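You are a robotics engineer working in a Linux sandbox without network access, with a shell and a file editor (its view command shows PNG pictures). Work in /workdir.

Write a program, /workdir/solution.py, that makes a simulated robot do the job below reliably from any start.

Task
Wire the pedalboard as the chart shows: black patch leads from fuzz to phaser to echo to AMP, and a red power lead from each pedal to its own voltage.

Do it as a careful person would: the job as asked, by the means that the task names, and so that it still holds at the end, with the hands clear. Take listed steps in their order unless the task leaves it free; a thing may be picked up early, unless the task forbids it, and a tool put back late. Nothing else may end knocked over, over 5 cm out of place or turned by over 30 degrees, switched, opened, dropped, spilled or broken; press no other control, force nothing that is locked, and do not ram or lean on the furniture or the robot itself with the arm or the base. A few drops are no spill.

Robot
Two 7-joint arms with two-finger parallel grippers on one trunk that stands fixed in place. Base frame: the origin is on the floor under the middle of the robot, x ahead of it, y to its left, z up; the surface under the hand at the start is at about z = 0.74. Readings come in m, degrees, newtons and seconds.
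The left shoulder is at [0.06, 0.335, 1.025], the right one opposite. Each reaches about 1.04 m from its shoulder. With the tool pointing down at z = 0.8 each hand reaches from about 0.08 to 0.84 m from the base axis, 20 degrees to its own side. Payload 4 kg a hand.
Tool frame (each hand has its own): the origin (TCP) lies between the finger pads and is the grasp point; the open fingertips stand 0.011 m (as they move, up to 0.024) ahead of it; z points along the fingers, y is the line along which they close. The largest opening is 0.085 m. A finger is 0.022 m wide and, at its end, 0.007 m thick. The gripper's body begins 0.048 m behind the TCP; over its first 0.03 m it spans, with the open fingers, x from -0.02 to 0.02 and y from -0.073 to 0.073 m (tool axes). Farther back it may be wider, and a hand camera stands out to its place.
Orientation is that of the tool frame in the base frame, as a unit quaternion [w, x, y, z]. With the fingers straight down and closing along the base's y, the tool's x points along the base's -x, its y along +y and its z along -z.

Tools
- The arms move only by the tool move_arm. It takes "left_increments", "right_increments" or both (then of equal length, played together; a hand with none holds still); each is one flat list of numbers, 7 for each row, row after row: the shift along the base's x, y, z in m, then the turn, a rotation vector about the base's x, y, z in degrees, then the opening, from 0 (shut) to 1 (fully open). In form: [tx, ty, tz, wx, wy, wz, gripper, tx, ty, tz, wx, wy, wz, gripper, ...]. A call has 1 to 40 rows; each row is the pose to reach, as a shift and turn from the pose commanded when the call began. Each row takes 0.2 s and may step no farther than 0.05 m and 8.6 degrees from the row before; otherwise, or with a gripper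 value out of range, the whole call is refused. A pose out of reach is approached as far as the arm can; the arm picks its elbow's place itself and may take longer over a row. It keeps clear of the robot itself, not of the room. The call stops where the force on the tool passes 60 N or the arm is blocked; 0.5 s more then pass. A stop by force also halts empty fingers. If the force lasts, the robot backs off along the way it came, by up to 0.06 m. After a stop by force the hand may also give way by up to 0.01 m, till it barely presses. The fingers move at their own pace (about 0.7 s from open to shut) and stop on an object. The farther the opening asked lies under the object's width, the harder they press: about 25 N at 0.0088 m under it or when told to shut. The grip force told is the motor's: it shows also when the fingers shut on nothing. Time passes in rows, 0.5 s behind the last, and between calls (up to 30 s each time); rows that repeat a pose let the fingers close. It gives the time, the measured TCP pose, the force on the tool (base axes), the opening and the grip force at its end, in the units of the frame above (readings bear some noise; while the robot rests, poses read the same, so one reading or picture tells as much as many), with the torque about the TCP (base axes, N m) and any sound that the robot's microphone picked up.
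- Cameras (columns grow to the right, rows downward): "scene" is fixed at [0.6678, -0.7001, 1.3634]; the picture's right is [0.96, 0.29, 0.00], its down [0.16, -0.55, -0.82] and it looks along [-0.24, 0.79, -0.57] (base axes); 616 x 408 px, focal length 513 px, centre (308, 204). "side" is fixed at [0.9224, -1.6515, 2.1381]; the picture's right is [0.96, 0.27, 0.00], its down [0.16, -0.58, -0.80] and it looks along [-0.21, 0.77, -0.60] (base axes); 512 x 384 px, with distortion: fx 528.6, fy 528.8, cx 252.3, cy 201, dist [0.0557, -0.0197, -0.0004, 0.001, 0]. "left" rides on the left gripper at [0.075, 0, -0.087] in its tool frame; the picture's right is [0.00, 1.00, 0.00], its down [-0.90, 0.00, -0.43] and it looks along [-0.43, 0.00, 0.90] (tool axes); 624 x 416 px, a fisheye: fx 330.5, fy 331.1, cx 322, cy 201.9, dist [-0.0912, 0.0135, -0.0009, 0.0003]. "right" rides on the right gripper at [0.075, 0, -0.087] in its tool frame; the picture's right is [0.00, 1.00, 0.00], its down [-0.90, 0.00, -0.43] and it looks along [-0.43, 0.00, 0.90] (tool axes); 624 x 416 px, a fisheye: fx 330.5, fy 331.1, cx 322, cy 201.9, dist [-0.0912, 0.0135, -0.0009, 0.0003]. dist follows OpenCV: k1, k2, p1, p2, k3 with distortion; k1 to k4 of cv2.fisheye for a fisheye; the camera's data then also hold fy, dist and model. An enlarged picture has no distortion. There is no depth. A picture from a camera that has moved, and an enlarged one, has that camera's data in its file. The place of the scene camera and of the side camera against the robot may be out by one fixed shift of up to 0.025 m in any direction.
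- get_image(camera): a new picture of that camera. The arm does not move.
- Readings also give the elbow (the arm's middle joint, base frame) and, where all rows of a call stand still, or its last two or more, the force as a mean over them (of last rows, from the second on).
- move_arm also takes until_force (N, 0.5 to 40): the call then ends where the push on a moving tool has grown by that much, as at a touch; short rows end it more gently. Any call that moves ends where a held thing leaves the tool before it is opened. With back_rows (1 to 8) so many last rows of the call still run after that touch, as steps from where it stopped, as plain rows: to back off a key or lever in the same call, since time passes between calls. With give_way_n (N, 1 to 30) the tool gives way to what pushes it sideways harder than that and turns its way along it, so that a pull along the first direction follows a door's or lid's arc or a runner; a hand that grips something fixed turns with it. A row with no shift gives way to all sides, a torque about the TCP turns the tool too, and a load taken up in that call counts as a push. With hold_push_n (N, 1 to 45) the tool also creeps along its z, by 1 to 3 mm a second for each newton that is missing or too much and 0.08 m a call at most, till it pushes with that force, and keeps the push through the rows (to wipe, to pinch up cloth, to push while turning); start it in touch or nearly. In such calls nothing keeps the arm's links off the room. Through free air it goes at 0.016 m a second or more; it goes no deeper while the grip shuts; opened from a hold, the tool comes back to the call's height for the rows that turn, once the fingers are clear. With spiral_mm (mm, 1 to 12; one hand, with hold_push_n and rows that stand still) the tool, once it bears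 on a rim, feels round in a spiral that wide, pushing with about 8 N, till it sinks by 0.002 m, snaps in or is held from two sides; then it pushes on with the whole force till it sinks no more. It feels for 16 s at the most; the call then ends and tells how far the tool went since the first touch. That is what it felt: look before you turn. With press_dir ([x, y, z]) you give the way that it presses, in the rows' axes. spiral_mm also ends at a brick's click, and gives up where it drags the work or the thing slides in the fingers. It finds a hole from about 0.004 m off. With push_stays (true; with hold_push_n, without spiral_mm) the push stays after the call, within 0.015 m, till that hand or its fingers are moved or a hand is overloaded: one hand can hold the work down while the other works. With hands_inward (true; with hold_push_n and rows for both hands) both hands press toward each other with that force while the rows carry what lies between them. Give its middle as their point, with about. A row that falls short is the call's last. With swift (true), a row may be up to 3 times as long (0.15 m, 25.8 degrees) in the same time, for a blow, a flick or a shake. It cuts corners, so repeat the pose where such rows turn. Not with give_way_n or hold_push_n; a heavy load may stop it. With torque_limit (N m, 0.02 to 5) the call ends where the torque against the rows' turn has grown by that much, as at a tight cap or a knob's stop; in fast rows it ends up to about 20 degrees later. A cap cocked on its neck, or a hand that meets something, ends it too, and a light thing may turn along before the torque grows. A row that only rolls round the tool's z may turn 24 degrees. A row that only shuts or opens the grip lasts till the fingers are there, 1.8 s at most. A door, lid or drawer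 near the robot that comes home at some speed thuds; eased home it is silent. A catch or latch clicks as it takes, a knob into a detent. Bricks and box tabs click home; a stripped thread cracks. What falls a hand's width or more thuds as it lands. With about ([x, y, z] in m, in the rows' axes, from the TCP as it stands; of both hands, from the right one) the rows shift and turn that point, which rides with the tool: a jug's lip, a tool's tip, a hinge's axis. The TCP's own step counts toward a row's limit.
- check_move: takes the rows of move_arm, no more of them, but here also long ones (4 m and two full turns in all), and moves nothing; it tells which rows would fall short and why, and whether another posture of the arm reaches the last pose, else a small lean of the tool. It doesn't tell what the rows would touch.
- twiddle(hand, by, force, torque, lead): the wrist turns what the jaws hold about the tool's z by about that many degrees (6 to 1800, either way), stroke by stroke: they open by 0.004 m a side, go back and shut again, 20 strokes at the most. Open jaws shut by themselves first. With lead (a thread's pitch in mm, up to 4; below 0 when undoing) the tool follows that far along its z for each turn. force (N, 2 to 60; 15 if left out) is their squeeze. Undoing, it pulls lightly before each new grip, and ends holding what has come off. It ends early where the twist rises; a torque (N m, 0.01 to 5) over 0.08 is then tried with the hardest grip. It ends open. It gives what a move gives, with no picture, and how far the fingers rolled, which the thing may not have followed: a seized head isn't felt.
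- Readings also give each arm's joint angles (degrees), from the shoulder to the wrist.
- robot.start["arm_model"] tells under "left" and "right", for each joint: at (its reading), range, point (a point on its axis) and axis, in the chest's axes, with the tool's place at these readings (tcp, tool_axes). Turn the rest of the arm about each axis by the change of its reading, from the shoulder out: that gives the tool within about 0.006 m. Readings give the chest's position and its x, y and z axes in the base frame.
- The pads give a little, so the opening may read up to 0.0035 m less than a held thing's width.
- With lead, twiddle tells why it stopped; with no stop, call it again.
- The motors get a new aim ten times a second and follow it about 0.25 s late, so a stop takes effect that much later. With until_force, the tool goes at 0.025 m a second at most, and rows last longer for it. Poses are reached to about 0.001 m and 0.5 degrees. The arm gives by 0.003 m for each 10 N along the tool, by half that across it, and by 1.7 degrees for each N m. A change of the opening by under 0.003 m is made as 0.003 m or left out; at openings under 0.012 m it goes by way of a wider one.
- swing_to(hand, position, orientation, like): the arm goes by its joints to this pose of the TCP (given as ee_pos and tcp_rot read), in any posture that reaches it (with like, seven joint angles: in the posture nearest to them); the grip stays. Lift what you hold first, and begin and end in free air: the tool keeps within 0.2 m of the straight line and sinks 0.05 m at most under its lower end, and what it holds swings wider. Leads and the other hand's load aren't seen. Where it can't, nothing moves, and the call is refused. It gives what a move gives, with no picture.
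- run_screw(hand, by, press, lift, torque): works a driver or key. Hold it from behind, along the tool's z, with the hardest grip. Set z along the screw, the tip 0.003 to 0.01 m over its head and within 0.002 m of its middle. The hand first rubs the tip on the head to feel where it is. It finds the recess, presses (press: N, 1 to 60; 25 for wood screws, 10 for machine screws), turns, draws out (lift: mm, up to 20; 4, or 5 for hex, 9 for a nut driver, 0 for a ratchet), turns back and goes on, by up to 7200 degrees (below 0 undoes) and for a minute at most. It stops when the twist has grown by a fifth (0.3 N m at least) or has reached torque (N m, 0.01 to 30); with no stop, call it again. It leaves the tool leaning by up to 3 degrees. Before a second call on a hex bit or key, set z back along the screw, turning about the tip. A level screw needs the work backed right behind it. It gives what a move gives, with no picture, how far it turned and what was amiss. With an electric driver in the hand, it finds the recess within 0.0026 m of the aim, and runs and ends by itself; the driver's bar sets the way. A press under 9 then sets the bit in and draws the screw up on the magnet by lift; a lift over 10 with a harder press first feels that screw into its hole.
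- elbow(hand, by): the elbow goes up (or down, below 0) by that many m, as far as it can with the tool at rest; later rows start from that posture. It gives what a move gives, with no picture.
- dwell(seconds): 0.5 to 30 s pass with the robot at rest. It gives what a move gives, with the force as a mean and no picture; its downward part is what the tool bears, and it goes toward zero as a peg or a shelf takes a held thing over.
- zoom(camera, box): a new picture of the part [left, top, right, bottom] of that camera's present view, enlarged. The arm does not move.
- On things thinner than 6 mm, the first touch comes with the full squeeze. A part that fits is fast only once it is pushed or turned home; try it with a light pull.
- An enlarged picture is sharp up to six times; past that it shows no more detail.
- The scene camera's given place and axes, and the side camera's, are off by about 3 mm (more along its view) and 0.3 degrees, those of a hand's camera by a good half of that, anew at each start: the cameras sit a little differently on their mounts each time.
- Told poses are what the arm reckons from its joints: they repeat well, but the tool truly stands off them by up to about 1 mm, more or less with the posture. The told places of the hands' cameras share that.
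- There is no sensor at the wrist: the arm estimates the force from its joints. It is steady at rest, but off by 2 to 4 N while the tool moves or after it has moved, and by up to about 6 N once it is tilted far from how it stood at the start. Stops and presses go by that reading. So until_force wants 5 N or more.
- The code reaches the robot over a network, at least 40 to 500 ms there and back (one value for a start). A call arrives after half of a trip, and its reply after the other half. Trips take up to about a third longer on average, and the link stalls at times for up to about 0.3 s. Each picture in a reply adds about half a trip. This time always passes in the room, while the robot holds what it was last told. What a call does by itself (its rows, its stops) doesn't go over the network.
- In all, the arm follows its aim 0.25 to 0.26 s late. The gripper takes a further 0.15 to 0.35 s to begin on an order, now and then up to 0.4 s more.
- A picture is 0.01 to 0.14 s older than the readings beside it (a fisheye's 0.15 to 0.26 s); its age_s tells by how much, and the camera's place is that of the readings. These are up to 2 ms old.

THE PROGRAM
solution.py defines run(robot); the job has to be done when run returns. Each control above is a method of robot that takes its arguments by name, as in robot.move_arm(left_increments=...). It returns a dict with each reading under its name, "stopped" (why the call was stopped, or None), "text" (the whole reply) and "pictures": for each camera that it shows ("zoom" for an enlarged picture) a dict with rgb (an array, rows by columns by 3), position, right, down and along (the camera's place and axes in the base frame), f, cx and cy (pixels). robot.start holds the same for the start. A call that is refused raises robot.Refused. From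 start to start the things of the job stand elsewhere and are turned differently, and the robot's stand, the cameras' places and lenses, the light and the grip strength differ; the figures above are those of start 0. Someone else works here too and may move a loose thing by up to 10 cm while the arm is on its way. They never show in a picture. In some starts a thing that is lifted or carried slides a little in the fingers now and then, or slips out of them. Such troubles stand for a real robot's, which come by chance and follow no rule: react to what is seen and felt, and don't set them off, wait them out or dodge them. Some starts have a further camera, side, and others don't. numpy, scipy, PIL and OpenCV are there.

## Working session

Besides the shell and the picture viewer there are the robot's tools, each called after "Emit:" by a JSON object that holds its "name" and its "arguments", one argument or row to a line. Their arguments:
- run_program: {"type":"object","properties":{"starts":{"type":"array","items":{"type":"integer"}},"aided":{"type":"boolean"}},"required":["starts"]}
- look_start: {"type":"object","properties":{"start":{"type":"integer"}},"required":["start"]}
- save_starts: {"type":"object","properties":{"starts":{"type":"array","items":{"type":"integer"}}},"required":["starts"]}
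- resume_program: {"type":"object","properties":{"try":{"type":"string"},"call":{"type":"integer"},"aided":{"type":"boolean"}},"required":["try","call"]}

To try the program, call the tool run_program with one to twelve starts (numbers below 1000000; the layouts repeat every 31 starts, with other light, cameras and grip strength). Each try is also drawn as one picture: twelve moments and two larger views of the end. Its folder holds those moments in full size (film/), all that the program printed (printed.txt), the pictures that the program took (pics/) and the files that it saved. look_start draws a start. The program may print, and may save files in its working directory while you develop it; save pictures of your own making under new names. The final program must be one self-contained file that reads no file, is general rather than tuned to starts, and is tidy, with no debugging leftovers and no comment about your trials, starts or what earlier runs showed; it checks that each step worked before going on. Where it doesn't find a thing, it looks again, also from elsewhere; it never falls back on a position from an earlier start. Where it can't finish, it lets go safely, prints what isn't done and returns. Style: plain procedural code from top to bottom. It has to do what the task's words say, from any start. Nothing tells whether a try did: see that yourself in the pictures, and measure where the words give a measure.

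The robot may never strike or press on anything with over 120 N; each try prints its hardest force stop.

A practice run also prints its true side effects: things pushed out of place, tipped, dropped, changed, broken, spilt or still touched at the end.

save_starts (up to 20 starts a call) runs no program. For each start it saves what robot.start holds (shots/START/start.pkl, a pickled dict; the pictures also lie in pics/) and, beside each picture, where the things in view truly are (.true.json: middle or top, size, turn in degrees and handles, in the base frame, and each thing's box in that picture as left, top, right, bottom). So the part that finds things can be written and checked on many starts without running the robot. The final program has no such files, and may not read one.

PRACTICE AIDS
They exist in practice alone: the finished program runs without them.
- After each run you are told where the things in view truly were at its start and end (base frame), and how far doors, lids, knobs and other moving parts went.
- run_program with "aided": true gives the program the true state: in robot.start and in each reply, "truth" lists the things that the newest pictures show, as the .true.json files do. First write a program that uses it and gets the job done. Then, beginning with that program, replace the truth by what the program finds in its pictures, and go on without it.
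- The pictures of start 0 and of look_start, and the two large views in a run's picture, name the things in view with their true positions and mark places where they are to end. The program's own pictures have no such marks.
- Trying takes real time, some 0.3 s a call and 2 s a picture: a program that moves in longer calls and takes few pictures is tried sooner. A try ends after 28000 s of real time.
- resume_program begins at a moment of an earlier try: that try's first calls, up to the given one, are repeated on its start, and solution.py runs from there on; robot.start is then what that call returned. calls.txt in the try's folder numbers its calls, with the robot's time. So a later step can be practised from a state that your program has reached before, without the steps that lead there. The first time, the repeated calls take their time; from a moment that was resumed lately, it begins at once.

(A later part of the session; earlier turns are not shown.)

View /tmp/m0.png

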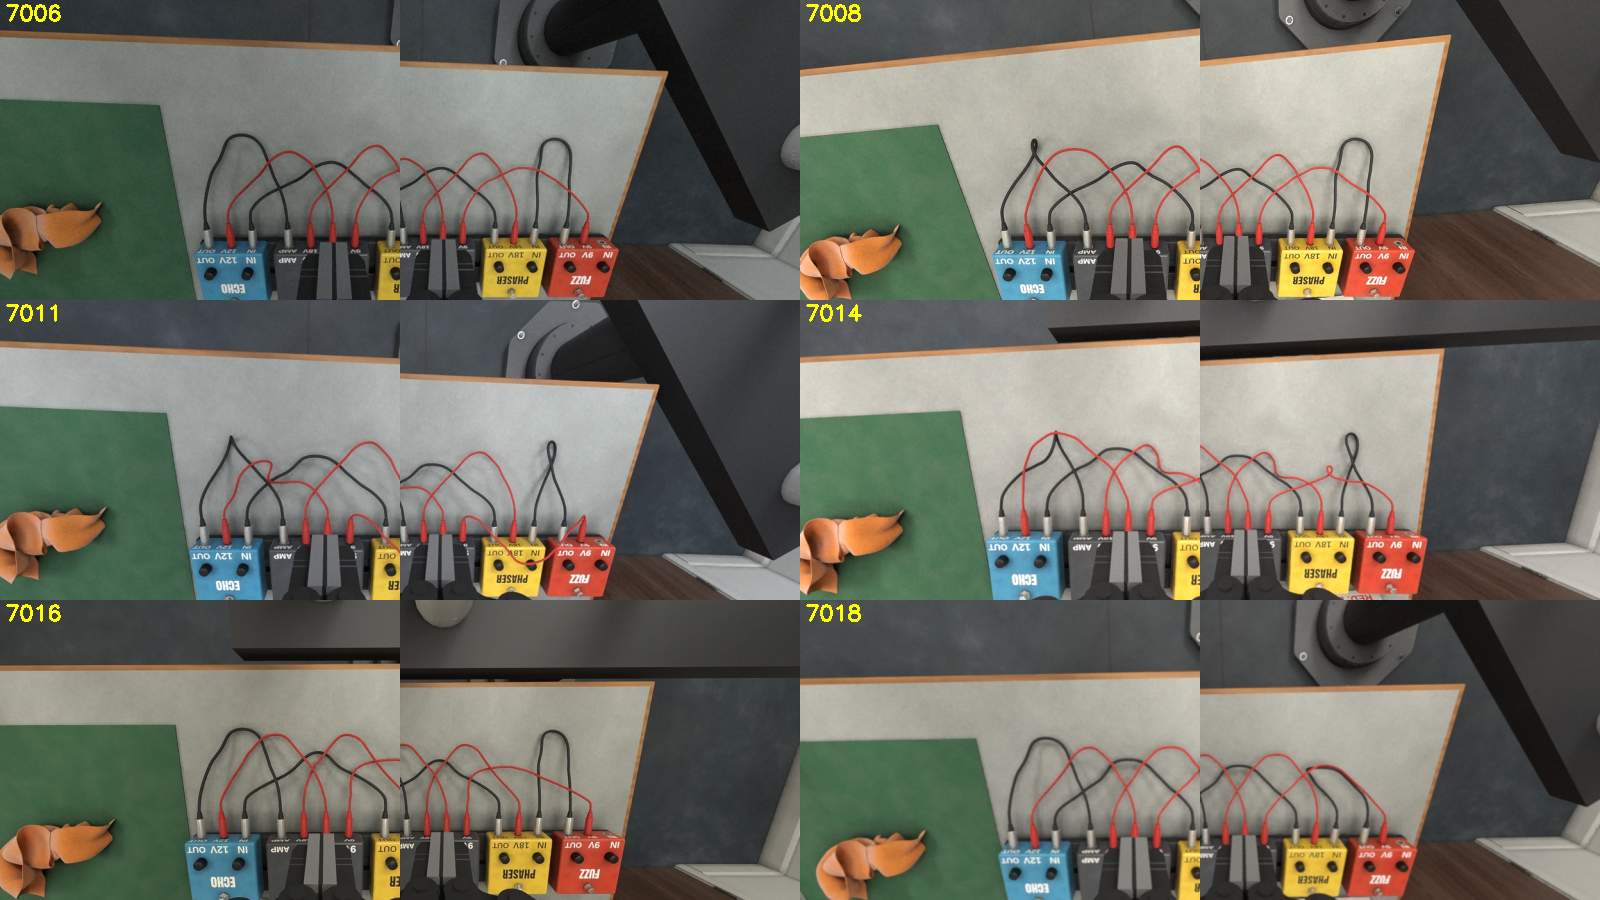

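View /tmp/m1.png

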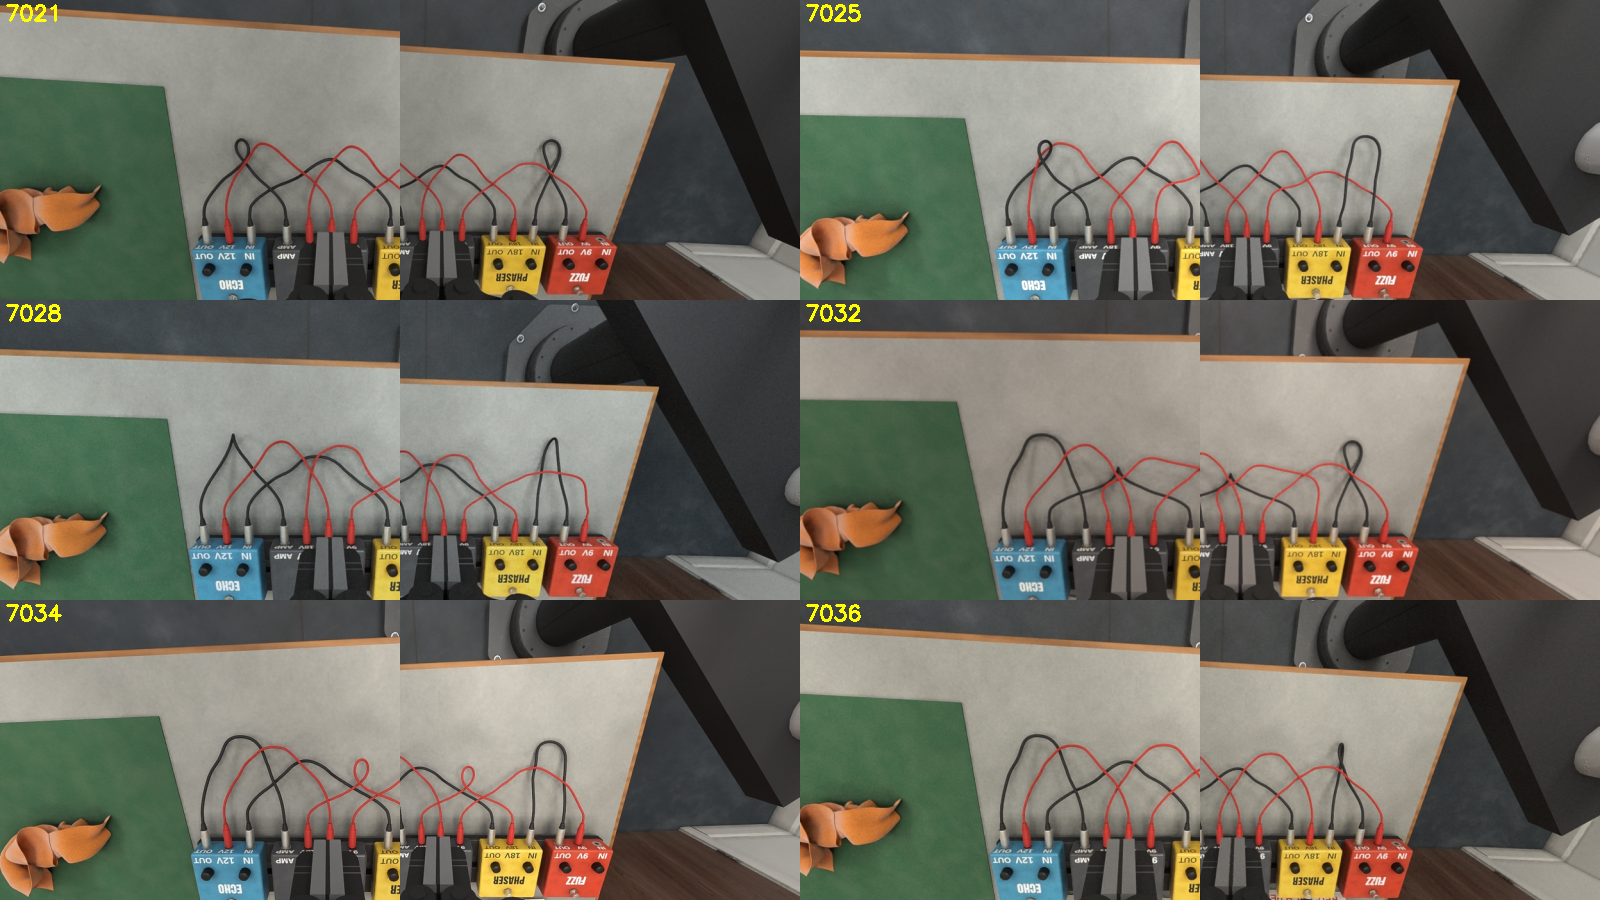

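```bash
cd /workdir; cp solution.py /tmp/solution_final1.py; sed -n 420,760p solution.py
```

```text
    barrel, pin = (-12, -7, -2, 3, 8, 12), (20, 26, 32, 38, 42)
    if kind == 'power':
        body = mean('power', barrel, (-4, 0, 4))
        tail = mean('power', (-20, -25, -30), (0,))
        clear = 1 - np.minimum(*(mean('power', (17, 20), (-4, 0, 4), up) for up in (-4, 4)))
        clear *= np.minimum(*(mean('power', (11, 13), (-3, 3), up) for up in (-3, 3)))
        waist = 1 - mean('power', (-26, -30), (-5, 5))
        flanks = 1 - mean('power', barrel, (-7.5, 7.5))
        return body ** 1.5 * np.sqrt(tail * clear * waist * flanks) * (0.8 + 0.2 * ridge((18, 21), (0,), (4,)))
    boot = mean('patch', (-17, -18.5), (-2.8, 0, 2.8), 2) ** 1.5 * mean('patch', (-22, -26, -30), (0,))
    metal = ramp(mean('light', (-13, -11), (-2, 0, 2), 5), 0.35, 0.75) * (1 - mean('power', barrel + pin, (0,)))
    body = ridge(barrel, (-3, 0, 3), (7, 8.5))
    dull = ramp(mean('light', pin, (-8, 8)) - mean('light', pin, (-2, 0, 2)), 0.04, 0.2)
    dull *= 1 - mean('patch', (50, 54), (-3, 0, 3))
    return np.sqrt(boot * metal * body * (0.15 + 0.85 * np.maximum(ridge(pin, (-1.2, 1.2), (3.5, 5)), 0.8 * dull)))


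def polish_plug(plan, kind, centre, yaw):
    for move in (0.0016, 0.0016, 0.0008, 0.0004):
        dx, dy, turn = (g.ravel() for g in np.mgrid[-2:3, -2:3, -2:3])
        centres, yaws = centre + np.c_[dx, dy, 0 * dx] * move, yaw + turn * move * 2000
        scores = plug_score(plan, kind, centres, yaws)
        centre, yaw = centres[scores.argmax()], yaws[scores.argmax()]
    return {'kind': kind, 'centre': centre, 'yaw': wrap(yaw), 'score': scores.max()}


def centre_plug(plan, plug):
    """The plug, shifted sideways and turned to lie evenly between the edges of its outline."""
    shape = PLUGS[plug['kind']]
    along = np.r_[np.arange(-0.012, 0.013, 0.003), np.arange(0.024, shape['tip'] - 0.002, 0.003)]
    half = np.where(along < BARREL, shape['radius'], 0.0031)
    shift, turn = (g.reshape(-1, 1) for g in np.mgrid[-0.005:0.0051:0.00025, -8:8.1:1.0])
    yaws = plug['yaw'] + turn
    centres = plug['centre'] + shift[..., None] * heading(plug['yaw'] + 90.0)

    def spots(name, along, across):
        return read(plan, name, centres + np.c_[along] * heading(yaws) + np.c_[across] * heading(yaws + 90.0))

    score = 1.0
    for side in (-1, 1):
        step = spots('light', along, side * (half - 0.0007)) - spots('light', along, side * (half + 0.0007))
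        boot = spots(plug['kind'], [-0.019, -0.021, -0.023, -0.026], side * np.array([0.0035, 0.003, 0.0025, 0.0018]))
        score = score * np.sqrt(np.minimum(abs(step), 0.25)).mean(1) * boot.mean(1)
    return dict(plug, centre=centres[score.argmax(), 0], yaw=wrap(yaws[score.argmax(), 0]))


def find_plugs(plan, table, kind):
    """The plugs of a kind that lie on the table, likeliest first."""
    thick = cv2.blur(plan[kind], (5, 5)) > (0.75 if kind == 'power' else 0.6)
    v, u = np.array(np.nonzero(thick[::2, ::2])) * 0.002 + np.array(plan['corner'])[::-1, None]
    seeds = place(plan['frame'], u, v, TABLE + PLUGS[kind]['radius'])
    yaws = np.tile(np.arange(0.0, 360.0, 10.0), len(seeds))
    centres = np.repeat(seeds, 36, 0) + (0.019 if kind == 'patch' else 0.0) * heading(yaws)
    scores = plug_score(plan, kind, centres, yaws) * (read(plan, 'hidden', centres) < 0.5)
    plugs = []
    for _ in range(24):
        if scores.max(initial=0) < 0.25:
            break
        best = scores.argmax()
        plug = polish_plug(plan, kind, centres[best], yaws[best])
        scores[np.linalg.norm(centres - centres[best], axis=1) < 0.009] = 0
        offsets = [(plug['centre'] - p['centre']) @ attitude(p['yaw']) for p in plugs]
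        if not any(abs(d[0]) < 0.03 and abs(d[1]) < 0.008 for d in offsets):
            plugs.append(plug)
    plugs = [p for p in plugs if p['score'] > 0.4 and within(table, p['centre']) > -0.015
             and read(plan, 'hidden', [p['centre']]) < 0.5]
    return sorted(plugs, key=lambda p: -p['score'])


def plug_line(plug, start, end):
    return plug['centre'] + np.arange(start, end, 0.001)[:, None] * heading(plug['yaw'])


def paint(plan, image, points, width, value):
    cv2.polylines(image, [np.int32(np.round(plan_pixels(plan, points)[::-1].T))], False, value, width)


def map_hidden(plan, sockets):
    """Add to the plan where the board and the plugs in these sockets hide the table."""
    board, hidden = plan['frame'], np.zeros(plan['seen'].shape, np.uint8)
    paint(plan, hidden, place(board, [-0.01, 0.478], -0.010, BOX_Z[0]), 46, 1)
    for socket in sockets:
        paint(plan, hidden, place(board, SOCKETS[socket], [0.0, 0.028], JACK_Z), 15, 1)
    plan['hidden'] = np.float32(hidden)


def table_outline(plan):
    """The table top as a convex outline: corners, and the inward normals of the edges from them."""
    labels = ndimage.label(ndimage.binary_opening(plan['bare'] > 0.5, iterations=2))[0]
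    v, u = np.mgrid[0.03:0.12:0.005, 0.05:0.45:0.005]
    row, column = np.int32(plan_pixels(plan, place(plan['frame'], u, v, TABLE)))
    top = np.isin(labels, labels[row, column]) & (labels > 0)
    hull = cv2.approxPolyDP(cv2.convexHull(cv2.findNonZero(np.uint8(top))), 2.0, True)[:, 0] / 1000 + plan['corner']
    corners = place(plan['frame'], hull[:, 0], hull[:, 1], 0.0)
    normals = heading(bearing(np.roll(corners, -1, 0) - corners) + 90.0)
    return corners, normals * np.sign(np.sum((corners.mean(0) - corners) * normals, 1))[:, None]


def within(table, points):
    """How far points lie inside the table's edge."""
    corners, normals = table
    return (np.asarray(points) @ normals.T - np.sum(corners * normals, 1)).min(-1)


def seated_plug(board, kind, socket):
    centre = place(board, SOCKETS[socket], BARREL + 0.001, JACK_Z)
    return {'kind': kind, 'centre': centre, 'yaw': board[2], 'socket': socket}


def seat_score(plan, board, kind, socket, proud):
    """How much it looks as if a plug stood in the socket, from 0 to 1. A proud one may stand farther out."""
    across, along = np.arange(-0.006, 0.0061, 0.001), np.arange(0.022, 0.048, 0.002)
    u, v = np.meshgrid(SOCKETS[socket] + across, along, indexing='ij')
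    scores = []
    for out in np.arange(0.0, PLUGS[kind]['tip'] - BARREL, 0.005) if proud else [0.0]:
        marks = np.minimum(*(read(plan, kind, place(board, u + side, v + out, JACK_Z)) for side in (-0.001, 0.001)))
        scores.append((marks * 1.8 * (v > 0.032) if kind == 'patch' else marks).mean(1).max())
    return max(scores)


def cable_heights(first, second, lengths):
    """A cable lies on the table but for the stretch that hangs down from a seated plug."""
    lift = np.zeros_like(lengths)
    for plug, distance in ((first, lengths), (second, CABLE - lengths)):
        if plug and 'socket' in plug:
            t = ramp(distance, 0.0, 0.14)
            lift = np.maximum(lift, 1 - t * t * (3 - 2 * t))
    return TABLE + 0.003 + lift * (JACK_Z - TABLE - 0.003)


def trace(plan, table, plug, ends):
    """Follow a plug's cable. Gives a cost and a path to each of the ends; an end of None stands for any place."""
    step, turns = 0.005, np.array([0.0, -6, 6, -13, 13, -22, 22, -34, 34, -48, 48])
    lengths = np.arange(1, 73) * step
    heights = cable_heights(plug, ends[0], lengths)
    points = (plug['centre'] - TAIL * heading(plug['yaw']))[None]
    yaws, costs = np.array([plug['yaw'] + 180.0]), np.zeros(1)
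    history, best = [(points, None)], [(np.inf, 0, 0)] * len(ends)
    for k, (length, height) in enumerate(zip(lengths, heights), 1):
        parents = np.repeat(np.arange(len(points)), len(turns))
        turn = np.tile(turns, len(points))
        yaws, start = yaws[parents] + turn, points[parents]
        points = start + step * heading(yaws)
        points[:, 2] = height
        seen = (read(plan, plug['kind'], points) + read(plan, plug['kind'], (start + points) / 2)) / 2
        beyond = 0.004 - within(table, points)
        seen = np.where(beyond > 0, np.maximum(seen, 0.7 - 0.4 * ramp(beyond, 0.03, 0.08)), seen)
        seen = seen + (0.5 - seen) * read(plan, 'hidden', points)
        bend = np.where(beyond > 0, 0.25, 0.5) * np.minimum((turn / 25) ** 2, abs(turn) / 25)
        costs = costs[parents] + 1.0 - seen + bend
        order = np.argsort(costs)[:18000]
        grain = np.where((beyond[order] > 0) | (costs[order] > costs.min() + 2.0), 2.0, 1.0)[:, None]
        cells = np.int64(np.round(np.c_[points[order, :2] / 0.002, yaws[order] % 360 / 10] / grain) * grain)
        keep = order[np.sort(np.unique(cells @ [1 << 24, 1 << 8, 1], return_index=True)[1])[:2000]]
        points, yaws, costs = points[keep], yaws[keep], costs[keep]
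        history.append((points, parents[keep]))
        for i, end in enumerate(ends if abs(length - CABLE) < 0.06 else ()):
            total = costs + ((length - CABLE) / 0.014) ** 2
            if end:
                along, across, _ = ((points - end['centre']) @ attitude(end['yaw'])).T
                miss = np.hypot(np.maximum(abs(along - TAIL) - 0.003, 0), across)
                total = total + (miss / 0.003) ** 2 + (wrap(yaws - end['yaw']) / 30) ** 2
            best[i] = min(best[i], (total.min(), k, total.argmin()))
    found = []
    for cost, k, index in best:
        path = []
        for points, parents in history[k::-1]:
            path.append(points[index])
            index = 0 if parents is None else parents[index]
        found.append((min(cost, 30.0), np.array(path[::-1])))
    return found


def trace_both_ways(plan, table, plug, ends):
    """Like trace, but a doubtful cable is also followed back from its end: a sharp curl may be lost one way."""
    found = trace(plan, table, plug, ends)
    for i, end in enumerate(ends):
        if end and found[i][0] > 4.0:
            cost, path = trace(plan, table, end, [plug])[0]
            found[i] = min(found[i], (cost, path[::-1]), key=lambda option: option[0])
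    return found


def overlap(first, second):
    if first['path'] is None or second['path'] is None:
        return 0.0
    gaps = np.linalg.norm(first['path'][:, None, :2] - second['path'][:, :2], axis=2).min(1)
    return 0.3 * ramp(gaps, 0.004, 0.0025).sum()


def pair_doubt(first, second, earlier):
    """Plugs more likely share a lead if they did so in these places before, or else lie side by side."""
    ends = np.array([first['centre'], second['centre']])
    doubt = 2.0 * ramp(abs(np.linalg.norm(ends[0] - ends[1]) - 0.035), 0.003, 0.015)
    doubt += 2.0 * ramp(abs(wrap(first['yaw'] - second['yaw'])), 8.0, 30.0)
    for before in earlier:
        for order in (before, before[::-1]):
            doubt = min(doubt, 4.0 * ramp(np.linalg.norm(ends - order, axis=1), 0.004, 0.03).sum() - 3.0)
    return doubt


def mate_doubt(plug, hoist):
    """The other plug of a hoisted lead lies near its bed, and is none of those that have lain still since before."""
    if not (plug and hoist):
        return 8.0 if hoist else 0.0
    unmoved = [ramp(np.linalg.norm(plug['centre'] - other['centre']), 0.012, 0.005)
               * ramp(abs(wrap(plug['yaw'] - other['yaw'])), 25.0, 12.0)
               for other in hoist['before'] if other['kind'] == plug['kind']]
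    return 8 * ramp(np.linalg.norm(plug['centre'] - hoist['bed']), 0.03, 0.09) + 20 * max(unmoved, default=0.0)


def find_leads(plan, table, kind, plugs, seated, earlier, hoists):
    """Sort the plugs and cables of a kind into three leads. seated lists the sockets filled so far, lead by lead,
    and hoists tells by socket how the other end of a half-connected lead was laid.

    A lead has two ends (None where one can't be seen) and the path of its cable. Also gives by how much
    the next best reading, with another mate for a half-connected lead, is worse."""
    known = [[seated_plug(plan['frame'], kind, socket) for socket in sockets] for sockets in seated if sockets]
    plugs = plugs[:8 - sum(map(len, known))]
    weak = [15 * max(0.0, 0.8 - p['score']) - 10 * ramp(p['score'], 0.6, 0.85) for p in plugs] + [9.0]
    groups = []
    for ends in known:
        mates, hoist = ends[1:] or plugs + [None], hoists.get(ends[0]['socket'])
        traces = trace_both_ways(plan, table, ends[0], mates)
        groups.append([{'ends': [ends[0], mate], 'path': path, 'uses': {i} if mate and not ends[1:] else set(),
                        'cost': cost + (0 if ends[1:] else weak[i] + mate_doubt(mate, hoist))}
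                       for i, (mate, (cost, path)) in enumerate(zip(mates, traces))])
    if len(known) < 3:
        traces = [trace(plan, table, plug, plugs + [None]) for plug in plugs]
        fresh = [{'ends': [None, None], 'path': None, 'uses': set(), 'cost': 36.0}]
        for i, plug in enumerate(plugs):
            cost, path = traces[i][-1]
            fresh.append({'ends': [plug, None], 'path': path, 'uses': {i}, 'cost': cost + weak[i] + weak[-1]})
            for j in range(i):
                a, b = (i, j) if traces[i][j][0] < traces[j][i][0] else (j, i)
                cost = traces[a][b][0] + weak[i] + weak[j] + pair_doubt(plugs[i], plugs[j], earlier)
                fresh.append({'ends': [plugs[a], plugs[b]], 'path': traces[a][b][1], 'uses': {i, j}, 'cost': cost})
        groups += [fresh[:1] + cheapest_first(fresh[1:])[:18]] * (3 - len(known))
    readings = [(0.0, [])]
    for group in groups:
        readings = [(cost + lead['cost'] + sum(overlap(lead, other) for other in leads), leads + [lead])
                    for cost, leads in readings for lead in group
                    if not any(lead['uses'] & other['uses'] for other in leads)]
        readings = sorted(readings, key=lambda reading: reading[0])[:150]
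    cost, leads = readings[0]
    rivals = [c for c, others in readings if any(b['uses'] - a['uses'] for a, b in zip(leads[:len(known)], others))]
    return leads, min(rivals, default=cost + 50.0) - cost


# ---------------------------------------------------------------- choosing a grip

def beneath(points):
    return points * [1, 1, 0] + (TABLE + 0.005) * UP


def map_room(plan, leads, plugs):
    """Add to the plan the places taken by cables and plugs, and how far each place is from them."""
    taken = np.uint8(np.maximum(plan['patch'], plan['power']) > 0.45)
    hanging = [lead['path'][k:k + 2] for lead in leads if lead['path'] is not None
               for k in np.flatnonzero(lead['path'][:-1, 2] > TABLE + 0.009)]
    for piece in hanging:
        paint(plan, taken, piece, 9, 0)
    for piece in hanging:
        paint(plan, taken, beneath(piece), 4, 1)
    for plug in plugs:
        shape = PLUGS[plug['kind']]
        paint(plan, taken, beneath(plug_line(plug, -0.010, 0.011)), int(2000 * shape['radius']) - 1, 1)
        paint(plan, taken, beneath(plug_line(plug, BARREL, shape['tip'] - 0.002)), 5, 1)
    plan.update(plugs=plugs, taken=taken, room=ndimage.distance_transform_edt(taken == 0) / 1000)


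def without(plan, lead):
    """The plan with the room that there will be once the lead is lifted."""
    taken = plan['taken'].copy()
    paint(plan, taken, lead['path'], 11, 0)
    for plug in filter(None, lead['ends']):
        paint(plan, taken, plug_line(plug, -TAIL, PLUGS[plug['kind']]['tip']), 19, 0)
    return dict(plan, room=ndimage.distance_transform_edt(taken == 0) / 1000)


def map_overhead(plan, leads, sockets):
    """Add to the plan what a plug may lie under (cables, seated plugs, the board's edge) and the finished loops."""
    board = plan['frame']
    points = [lead['path'] for lead in leads if lead['path'] is not None]
    points += [place(board, SOCKETS[socket], np.arange(0.0, 0.045, 0.005), JACK_Z) for socket in sockets]
    edge = [place(board, np.arange(-0.03, 0.5, 0.005), 0.012, BOX_Z[0])]
    loops = [lead['path'] for lead in leads if all(end and 'socket' in end for end in lead['ends'])]
    plan.update(overhead=np.vstack(points + edge), loops=spatial.cKDTree(np.vstack(loops + edge)[:, :2]))


def pinned(plan, lead):
    """Whether a loose lead runs under more than one finished loop, so that a plug of it can't be carried over them."""
    under = plan['loops'].query(lead['path'][:, :2])[0] < 0.006
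    return 'socket' not in lead['ends'][0] and np.sum(under[1:] & ~under[:-1]) > 2


def way_out(plan, plug):
    """How far the plug must be drawn back so that it lifts nothing with its front."""
    tip = PLUGS[plug['kind']]['tip']
    behind, across, _ = ((plan['overhead'] - plug['centre']) @ attitude(plug['yaw'])).T
    crossing = (abs(across) < 0.007) & (behind < 0.0) & (-behind < tip + 0.004)
    return np.max(tip + 0.012 + behind[crossing], initial=0.0)


def room_at(plan, points):
    return read(plan, 'room', beneath(points))


def finger_room(plan, position, axes, gap):
    """How far the nearest cable or plug is from the middle of either fingertip."""
    x, y = np.meshgrid(np.linspace(-0.009, 0.009, 5), [-gap / 2 - 0.0035, gap / 2 + 0.0035])
    return room_at(plan, position + np.c_[x.ravel(), y.ravel(), np.full(10, FINGERTIP)] @ axes.T).min()


def hand_shape(gap):
    """Points on the outside of the gripper and its camera, in the tool frame."""
    z = np.linspace(FINGERTIP, -0.1, 22)
    levels = [-0.1, -0.068, -0.027, -0.013, FINGERTIP]
    x = np.interp(z, levels, [0.042, 0.022, 0.016, 0.012, 0.011])
    y = np.interp(z, levels, [0.045, 0.067, gap / 2 + 0.032, gap / 2 + 0.014, gap / 2 + 0.007])
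    camera = [(a, b, c) for a, c in ((0.098, -0.072), (0.075, -0.082), (0.055, -0.09)) for b in (-0.025, 0, 0.025)]
    return np.vstack([np.c_[a * x, b * y, z] for a in (-1, 1) for b in (-1, 0, 1)] + [camera])


def board_room(job, position, axes, gap):
    """How far the hand, coming down from above, stays from the board, its knobs and the seated plugs."""
    solids = [(-0.03, 0.498, -0.12, 0.011, BOX_Z[0]), (-0.016, 0.484, -0.1, 0.0, BOX_Z[1]),
              (-0.005, 0.473, -0.1, -0.02, BOX_Z[1] + 0.017), (-0.1, 0.6, -0.4, -0.11, 1.06)]
    solids += [(SOCKETS[s] - 0.007, SOCKETS[s] + 0.007, 0.0, 0.042, JACK_Z + 0.007) for s in filled(job)]
    points = position + hand_shape(gap) @ axes.T
    u, v = on_board(job['board'], points)
    u0, u1, v0, v1, top = np.array(solids).T[..., None]
    return np.max([u0 - u, u - u1, v0 - v, v - v1, points[:, 2] - top], axis=0).min()


def filled(job):
    return [socket for kind in PLUGS for sockets in job['seated'][kind] for socket in sockets]


def failures(job, point):
```

```bash
cd /workdir && sed -n 760,1082p solution.py
```

```text
def failures(job, point):
    return sum(np.linalg.norm(point - earlier) < 0.012 for earlier in job['failed'])


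def grip_pose(point, angles, gap, ahead, floor):
    """Where the TCP stands to take a thing lying along the yaw, with the fingertips that far above the table."""
    axes = attitude(*angles)
    lowest = min((axes @ (x, y, FINGERTIP))[2] for x in (-0.011, 0.011) for y in (-gap / 2 - 0.007, gap / 2 + 0.007))
    upward = -attitude(angles[0], 0.0, angles[2])[:, 2]
    position = point + ahead * heading(angles[0])
    return position + upward * (TABLE + floor - lowest - position[2]) / upward[2]


def holding(held, centre, angles):
    """The stop at which a point held in the tool frame comes to a place."""
    return centre - attitude(*angles) @ held, tuple(angles)


def worst_reach(hand, stops):
    """The smallest reach margin along a way, also counting the room left in the wrist's last joint."""
    margin = np.inf
    for (start, first), (end, last) in zip(stops, stops[1:]):
        first, last = (np.array([wound_yaw(hand, p, a[0]), *a[1:]]) for p, a in ((start, first), (end, last)))
        for t in np.linspace(0, 1, 2 + int(np.linalg.norm(end - start) / 0.05)):
            position, angles = start + t * (end - start), first + t * (last - first)
            twist = abs(angles[0] - middle_yaw(hand, position))
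            margin = min(margin, reach_margin(hand, position, attitude(*angles)), 0.002 * (172.0 - twist))
            if margin < 0:
                return margin
    return margin


def socket_stop(board, grip, depth, rise=0.0):
    """The stop at which the held plug's tip is that deep in its socket."""
    centre = place(board, SOCKETS[grip['socket']], PLUGS[grip['kind']]['tip'] - depth, JACK_Z + rise)
    return holding(grip['held'], centre, (board[2], grip['angles'][1], grip['lean']))


def stand_off(board, grip, rise):
    return socket_stop(board, grip, PLUGS[grip['kind']]['tip'] - STAND_OFF, rise)


def viewing_stop(board, grip):
    """Before the socket, where the barrel's front shows against the board's dark edge but the pin hides nothing."""
    rise = 0.036 * np.tan(np.radians(48.0 - grip['angles'][1])) - 0.030
    return stand_off(board, grip, np.clip(rise, -0.008, 0.02 if grip['kind'] == 'power' else 0.002))


def take_grip(grip, point, yaw):
    """The grip, set on a point of a lead that runs along the yaw."""
    angles = (yaw, *grip['angles'][1:])
    position = grip_pose(point, angles, grip['gap'], grip['ahead'], grip['floor'])
    return dict(grip, angles=angles, position=position, held=(point - position) @ attitude(*angles))


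def grip_stops(grip):
    return [(grip['position'] + HOVER * UP, grip['angles']), (grip['position'], grip['angles'])]


def hoist_stops(board, grip):
    """Up till the whole lead hangs free, then down so that its other plug comes to lie on its bed."""
    centre, yaw = grip['landing']
    shape, angles = PLUGS[grip['kind']], (board[2], 28.0, 0.0)
    start = grip['plug']['centre'] - grip['retreat'] * heading(grip['angles'][0])
    foot = centre + (shape['tip'] - 0.006) * heading(yaw) + shape['droop'] * heading(board[2])
    slant = grip['slant'] * (foot - start)
    stops = [holding(grip['held'], start + 0.6 * slant + 0.19 * UP, grip['angles']),
             holding(grip['held'], start + slant + HOIST * UP, angles)]
    heights = (HOIST, shape['hang'] - 0.005, shape['hang'] - 0.04, 0.215, 0.145)
    for back, height in zip((0.0, 0.0, 0.48, 0.8, 1.0), heights):
        stops.append(holding(grip['held'], foot - back * shape['sweep'] * heading(yaw) + height * UP, angles))
    return stops + [stand_off(board, grip, 0.07)]


def carry_stops(board, grip):
    """From the table to just before the socket: drawn clear, lifted, hoisted if the lead is loose, across and down."""
    clear = grip['position'] - grip['retreat'] * heading(grip['angles'][0])
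    stops = [(clear + 0.002 * UP, grip['angles']), (clear + (JACK_Z + CARRY - TABLE - 0.006) * UP, grip['angles'])]
    stops += hoist_stops(board, grip) if 'landing' in grip else []
    return stops + [stand_off(board, grip, CARRY), viewing_stop(board, grip)]


def fit_fingers(job, plan, grip, point, yaw, least_room):
    """The grip set on the point with the opening that has most room, and a cost for its tightness; or None."""
    options = []
    for play, tightness in ((0.011, 0.0), (0.0075, 1.0), (0.005, 2.5)):
        fitted = take_grip(dict(grip, gap=grip['width'] + play), point, yaw)
        axes = attitude(*fitted['angles'])
        room = finger_room(plan, fitted['position'], axes, fitted['gap'])
        if room >= least_room and board_room(job, fitted['position'], axes, fitted['gap']) > 0.003:
            options.append(dict(fitted, cost=tightness + 2 * ramp(room, 0.007, 0.004) + 12 * ramp(room, 0.004, 0.0)))
            if room > 0.0055:
                break
    return min(options, key=lambda option: option['cost'], default=None)


def plugging_grips(job, plan, plug, socket):
    """The ways to take a plug so that it can go straight into the socket, each with a cost."""
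    if not plug or within(job['table'], plug['centre']) < 0.0 or failures(job, plug['centre']) % 3 == 2:
        return []
    shape, board, grips = PLUGS[plug['kind']], job['board'], []
    common = {'kind': plug['kind'], 'plug': plug, 'socket': socket, 'width': 2 * shape['radius'], 'floor': 0.0007,
              'rest': 0.0, 'turn': 0, 'retreat': way_out(plan, plug)}
    for pitch, roll, back in itertools.product((8, 15, 0, 22, 29, -6), (0, -5, 5), (0.0, 0.005)):
        # The barrel must stand out beyond the fingers, both at their tips and level with the pedal's top edge.
        front = max(FINGERTIP * np.sin(np.radians(pitch)) + PAD_SIDE * np.cos(np.radians(pitch)), 0.0126)
        grip = dict(common, angles=(0, pitch, roll), ahead=BARREL - 0.004 - front - back)
        grip = fit_fingers(job, plan, grip, plug['centre'], plug['yaw'], 0.0042)
        if not grip:
            continue
        drawn_back = carry_stops(board, dict(grip, lean=0))[0][0]
        if board_room(job, drawn_back, attitude(*grip['angles']), grip['gap']) < 0.002:
            continue
        cost = grip['cost'] + 0.06 * abs(pitch - 10) + 0.3 * abs(roll) + 150 * back + 40 * grip['retreat']
        cost += 2.5 * failures(job, plug['centre']) + 4 * ramp(plug['score'], 0.65, 0.4)
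        cost += 1.5 * ramp(plan['loops'].query(plug['centre'][:2])[0], 0.05, 0.02)
        for hand in SHOULDER:
            for lean in (0, -12, 12):
                option = dict(grip, hand=hand, lean=lean)
                home = socket_stop(board, option, shape['tip'] - BARREL + 0.008)
                margin = worst_reach(hand, grip_stops(option) + carry_stops(board, option) + [home])
                if margin > 0.004:
                    extra = 0.1 * abs(lean) + 2.5 * ramp(margin, 0.035, 0.004) + (1.5 if hand == 'left' else 0)
                    grips.append(dict(option, cost=cost + extra))
                if margin > 0.03:
                    break
    return grips


def turning(path):
    return wrap(np.diff(bearing(np.diff(path, axis=0)))).sum()


def clear_of(board, connections, points):
    """How far points are from where these leads will hang, or from where their plugs will bar the hand."""
    x, spots = np.linspace(-1, 1, 41), [(-1.0, -1.0)]
    for sockets in connections:
        low, high = min(SOCKETS[s] for s in sockets), max(SOCKETS[s] for s in sockets)
        sag = min(np.sqrt(0.136 ** 2 - (high - low) ** 2 / 4), 0.11) if high > low else 0.0
        for share in (1.0, 0.7, 0.4) if high - low < 0.14 else (1.0,):
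            spots += zip((low + high + x * (high - low)) / 2, 0.045 + share * sag * (1 - x * x) ** 0.7)
        spots += itertools.product((low, high), (0.02, 0.04, 0.062))
    return spatial.cKDTree(spots).query(np.stack(on_board(board, points), -1))[0]


def made(job):
    return [sockets for kind in PLUGS for sockets in job['seated'][kind] if sockets]


def exposure(board, lead, connections):
    """How surely these connections will leave neither plug of a loose lead where it can be taken, from 0 to 1."""
    centres, fronts = (np.array([plug['centre'] + ahead * heading(plug['yaw']) for plug in lead['ends'] if plug])
                       for ahead in (0.0, 0.022))
    return np.max([ramp(clear_of(board, connections, centres), 0.04, 0.02),
                   ramp(clear_of(board, connections, fronts), 0.03, 0.012),
                   ramp(on_board(board, centres)[1], 0.064, 0.054)], axis=0).min()


def bed_costs(job, plan, centres, yaws, connections):
    """How badly plugs would lie at these places: crowded, near an edge or the board, covered or hard to reach."""
    board = job['board']
    along, across = np.reshape(np.meshgrid((-0.025, -0.012, 0.0, 0.012, 0.025), (-0.012, 0.0, 0.012)), (2, -1, 1, 1))
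    bed = centres + along * heading(yaws) + across * heading(yaws + 90.0)
    (u, v), room = on_board(board, bed), room_at(plan, bed)
    cost = 5 * ramp(room.min(0), 0.016, 0.0) + 5 * ramp(room, 0.03, 0.0).mean(0)
    cost += 12 * ramp(clear_of(board, connections, centres), 0.04, 0.02)
    cost += 10 * ramp(within(job['table'], bed).min(0), 0.04, 0.0)
    cost += 10 * ramp(v.min(0), 0.075, 0.03) + 4 * ramp(u.max(0), 0.51, 0.53)
    wrists = centres - 0.04 * heading(yaws)
    spans = {hand: np.linalg.norm((wrists - SHOULDER[hand])[:, :2], axis=1) for hand in SHOULDER}
    return cost + np.minimum(6 * ramp(abs(spans['right'] - 0.485), 0.2, 0.25), 2.5 + 6 * ramp(spans['left'], 0.64, 0.7))


def landings(job, plan, lead, socket, other):
    """Beds for the plug of a hoisted lead that is to go to the other socket, best first, each with its cost."""
    board = job['board']
    grid = np.meshgrid(np.arange(-0.03, 0.53, 0.01), np.arange(0.07, 0.26, 0.01), np.arange(-135, 136, 15))
    u, v, turn = (g.ravel() for g in grid)
    centres, yaws = place(board, u, v, TABLE + 0.006), board[2] + turn
    bends = centres - 0.15 * heading(yaws)
    strain = np.linalg.norm(bends - place(board, SOCKETS[socket], 0.15, TABLE + 0.006), axis=1)
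    near = (strain < 0.13) & (np.hypot(u - SOCKETS[socket], v - 0.04) < 0.25)
    cost = bed_costs(job, without(plan, lead), centres[near], yaws[near], made(job))
    cost += 4 * ramp(strain[near], 0.06, 0.13) + 2 * ramp(abs(turn[near]), 90, 135)
    cost += 2 * ramp(within(job['table'], bends[near]), 0.0, -0.05)
    trail = centres[near] - np.reshape([0.04, 0.06, 0.08, 0.10], (-1, 1, 1)) * heading(yaws[near])
    cost += [5.0, 3.0, 2.0, 1.0] @ ramp(clear_of(board, made(job), trail), 0.025, 0.01)
    to_left = np.sum((place(board, SOCKETS[socket], 0.0, TABLE) - centres[near]) * heading(yaws[near] + 90.0), 1)
    cost += 5 * ramp(to_left * np.sign(SOCKETS[other] - SOCKETS[socket]), 0.04, 0.0)
    return [(cost[i], (centres[near][i], yaws[near][i])) for i in np.argsort(cost)[:400]]


def hoisting(board, grip, beds):
    """The grip with the best of the beds that the arm can serve, or None."""
    for cost, landing in beds:
        option = dict(grip, landing=landing, slant=1.0, cost=grip['cost'] + cost)
        if worst_reach(grip['hand'], hoist_stops(board, option)[2:]) > 0.01:
            for slant in (0.0, 0.3, 0.6, 1.0, 1.4):
                if worst_reach(grip['hand'], carry_stops(board, dict(option, slant=slant))[1:5]) > 0.004:
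                    return dict(option, slant=slant)
    return None


def is_end(plug, lead):
    return any(plug is end for end in lead['ends'])


def burdened(plan, lead):
    """Whether a plug of another lead lies across this lead's cable, and might be lifted with it."""
    return any(np.linalg.norm(lead['path'] - plug['centre'], axis=1).min() < 0.015
               for plug in plan['plugs'] if not is_end(plug, lead))


def first_end_grips(job, plan, lead, socket, other):
    """The ways to hoist a loose lead by either end and plug that into the socket. Leads soon covered cost less."""
    board, kind, grips = job['board'], lead['ends'][0]['kind'], []
    urgency = 3 * exposure(board, lead, made(job) + list(WIRING[kind][:2]))
    urgency += 3 * exposure(board, lead, made(job) + [(socket, other)]) * (kind == 'power')
    urgency -= 8 * on_board(board, lead['path'])[1].mean() + 2.5 * burdened(plan, lead)
    beds = landings(job, plan, lead, socket, other)
    for plug in lead['ends']:
        options = cheapest_first(plugging_grips(job, plan, plug, socket))
        for hand in SHOULDER:
            grips += [hoisting(board, grip, beds) for grip in [g for g in options if g['hand'] == hand][:3]]
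    return [dict(grip, lead=lead, before=plan['plugs'], cost=grip['cost'] - urgency) for grip in grips if grip]


def lead_points(lead, end):
    """Places to take hold of a lead near one end: point, yaw toward that end, way on to the barrel, thickness."""
    plug, points = lead['ends'][end], []
    kind = next(e for e in lead['ends'] if e)['kind']
    if plug:
        spots = [(-0.004, 2 * PLUGS[kind]['radius']), (-0.012, 2 * PLUGS[kind]['radius']), (0.029, 0.0063)]
        points = [(plug['centre'] + s * heading(plug['yaw']), plug['yaw'], -s, width) for s, width in spots]
    path = lead['path'] if end == 0 else lead['path'][::-1]
    for k in range(3, len(path) - 3, 2):
        rest = TAIL + 0.005 * k
        if path[k, 2] < TABLE + 0.006 and abs(turning(path[k - 3:k + 4])) < 50 and rest < 0.24:
            point = path[k] * [1, 1, 0] + (TABLE + 0.002) * UP
            points.append((point, bearing(path[k - 2] - path[k + 2]), rest, PLUGS[kind]['cable']))
    return points


def shifting_grips(job, plan, lead, end, leads):
    """The ways to take hold of a lead so as to lay one of its plugs somewhere better, each with a cost."""
    paths = [other['path'] for other in leads if other is not lead and other['path'] is not None]
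    others, plug, grips = np.vstack([np.zeros((1, 3))] + paths), lead['ends'][end], []
    common = {'lead': lead, 'end': end, 'retreat': way_out(plan, plug) if plug else 0.0}
    for point, yaw, rest, width in lead_points(lead, end):
        thick = width > 0.01
        if within(job['table'], point) < 0.006:
            continue
        risk = 0.0 if thick else 6 * ramp(np.linalg.norm((others - point)[:, :2], axis=1).min(), 0.012, 0.006)
        risk += 6 * (rest < 0 and plug['kind'] == 'power') + 100 * common['retreat'] * (rest < TAIL)
        for turn, (pitch, roll) in itertools.product((0, 180), TILTS):
            grip = dict(common, point=point, yaw=yaw, rest=rest, width=width, plug=plug if rest < TAIL else None,
                        turn=turn, angles=(0, pitch, roll), ahead=-FINGERTIP * np.sin(np.radians(pitch)),
                        floor=0.0005 if thick and not roll else -0.0007)
            grip = fit_fingers(job, plan, grip, point, yaw + turn, 0.0) if thick or not roll else None
            for hand in SHOULDER if grip else ():
                margin = worst_reach(hand, grip_stops(grip))
                cost = grip['cost'] + risk + 30 * abs(rest) + 0.03 * abs(pitch) + 0.08 * abs(roll) + 0.002 * turn
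                cost += 2.5 * failures(job, point) + 1.5 * ramp(margin, 0.03, 0.004) + (0.7 if hand == 'left' else 0)
                if margin > 0.004:
                    grips.append(dict(grip, hand=hand, cost=cost))
    return grips


def lay_choices(board, grip):
    """Places for the gripped point, with the yaws that its plug gets there: turned by the hand, or trailing."""
    turns = np.arange(-120, 121, 20) if grip['plug'] else [0]
    u, v, turn = (g.ravel() for g in np.meshgrid(np.arange(0.04, 0.55, 0.012), np.arange(0.062, 0.28, 0.012), turns))
    points = place(board, u, v, grip['point'][2])
    if grip['plug']:
        return points, grip['yaw'] + turn
    lead, end = grip['lead'], grip['end']
    back = (lead['ends'][end]['centre'] if lead['ends'][end] else lead['path'][-end]) - points
    taut = np.linalg.norm(back[:, :2], axis=1) > grip['rest'] + 0.015
    taut &= abs(wrap(bearing(back) - grip['yaw'])) < 120
    return points[taut], bearing(back[taut])


def lay_stops(job, plan, grip, connections):
    """The stops that lay the gripped plug on a free part of the table, clear of the connections, and their cost."""
    board, mate = job['board'], grip['lead']['ends'][1 - grip['end']]
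    points, yaws = lay_choices(board, grip)
    centres, turn, shift = points + grip['rest'] * heading(yaws), wrap(yaws - grip['yaw']), points - grip['point']
    distance = np.linalg.norm(shift, axis=1)
    cost = bed_costs(job, plan, centres, yaws, connections) + 3 * ramp(room_at(plan, points), 0.012, 0.0)
    cost += 8 * ramp(within(job['table'], points), 0.025, 0.0) + 2 * ramp(abs(wrap(yaws - board[2])), 120, 180)
    cost += 16 * distance + 0.02 * abs(turn) + 6 * ramp(distance, 0.04, 0.02)
    for other in plan['plugs']:
        if other is not grip['lead']['ends'][grip['end']]:
            offset = other['centre'] - grip['point']
            nearest = np.clip(shift @ offset / (distance ** 2 + 1e-9), 0, 1)[:, None] * shift
            cost += 3 * ramp(np.linalg.norm(offset - nearest, axis=1), 0.025, 0.012)
    way = grip['point'] + np.linspace(0.0, 1.0, 24)[:, None, None] * shift
    crossing = plan['loops'].query(way[..., :2], distance_upper_bound=0.008)[0].min(0) < 0.008
    cost += crossing * (2 + 8 * pinned(plan, grip['lead']) if grip['plug'] else 100)
    if mate:
        span = np.linalg.norm(points - 0.03 * heading(yaws) - mate['centre'] + 0.05 * heading(mate['yaw']), axis=1)
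        cost += (300 if 'socket' in mate else 40) * np.maximum(span - (CABLE - 0.05 - max(grip['rest'], 0.0)), 0)
    clear = grip['position'] - grip['retreat'] * heading(grip['yaw']) + 0.003 * UP
    lift = (0.055 if grip['plug'] else 0.02 if grip['lead']['ends'][grip['end']] else 0.04 + 0.5 * grip['rest']) * UP
    for i in np.argsort(cost)[:min(300, np.sum(cost < 100))]:
        angles = (grip['angles'][0] + turn[i], grip['angles'][1], 0.0)
        goal = holding(grip['held'], points[i] + 0.002 * UP, angles)[0]
        stops = [(clear, grip['angles']), (clear + lift, grip['angles']), (goal + lift, angles), (goal, angles)]
        room = min(board_room(job, p, attitude(*a), grip['gap']) for p, a in stops)
        if room > 0.002 and worst_reach(grip['hand'], stops) > 0.006:
            return dict(grip, stops=stops, bed=centres[i], bed_yaw=yaws[i], cost=grip['cost'] + cost[i])
    return None


# ---------------------------------------------------------------- handling a plug

def ready(board, hand):
    return lookout(board, 0.28) if hand == 'right' else (place(board, 0.08, 0.17, 1.03), (board[2], 0, 0))


def take_turn(robot, job, hand):
    """Have only this hand over the table."""
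    if job['working'] == hand:
```

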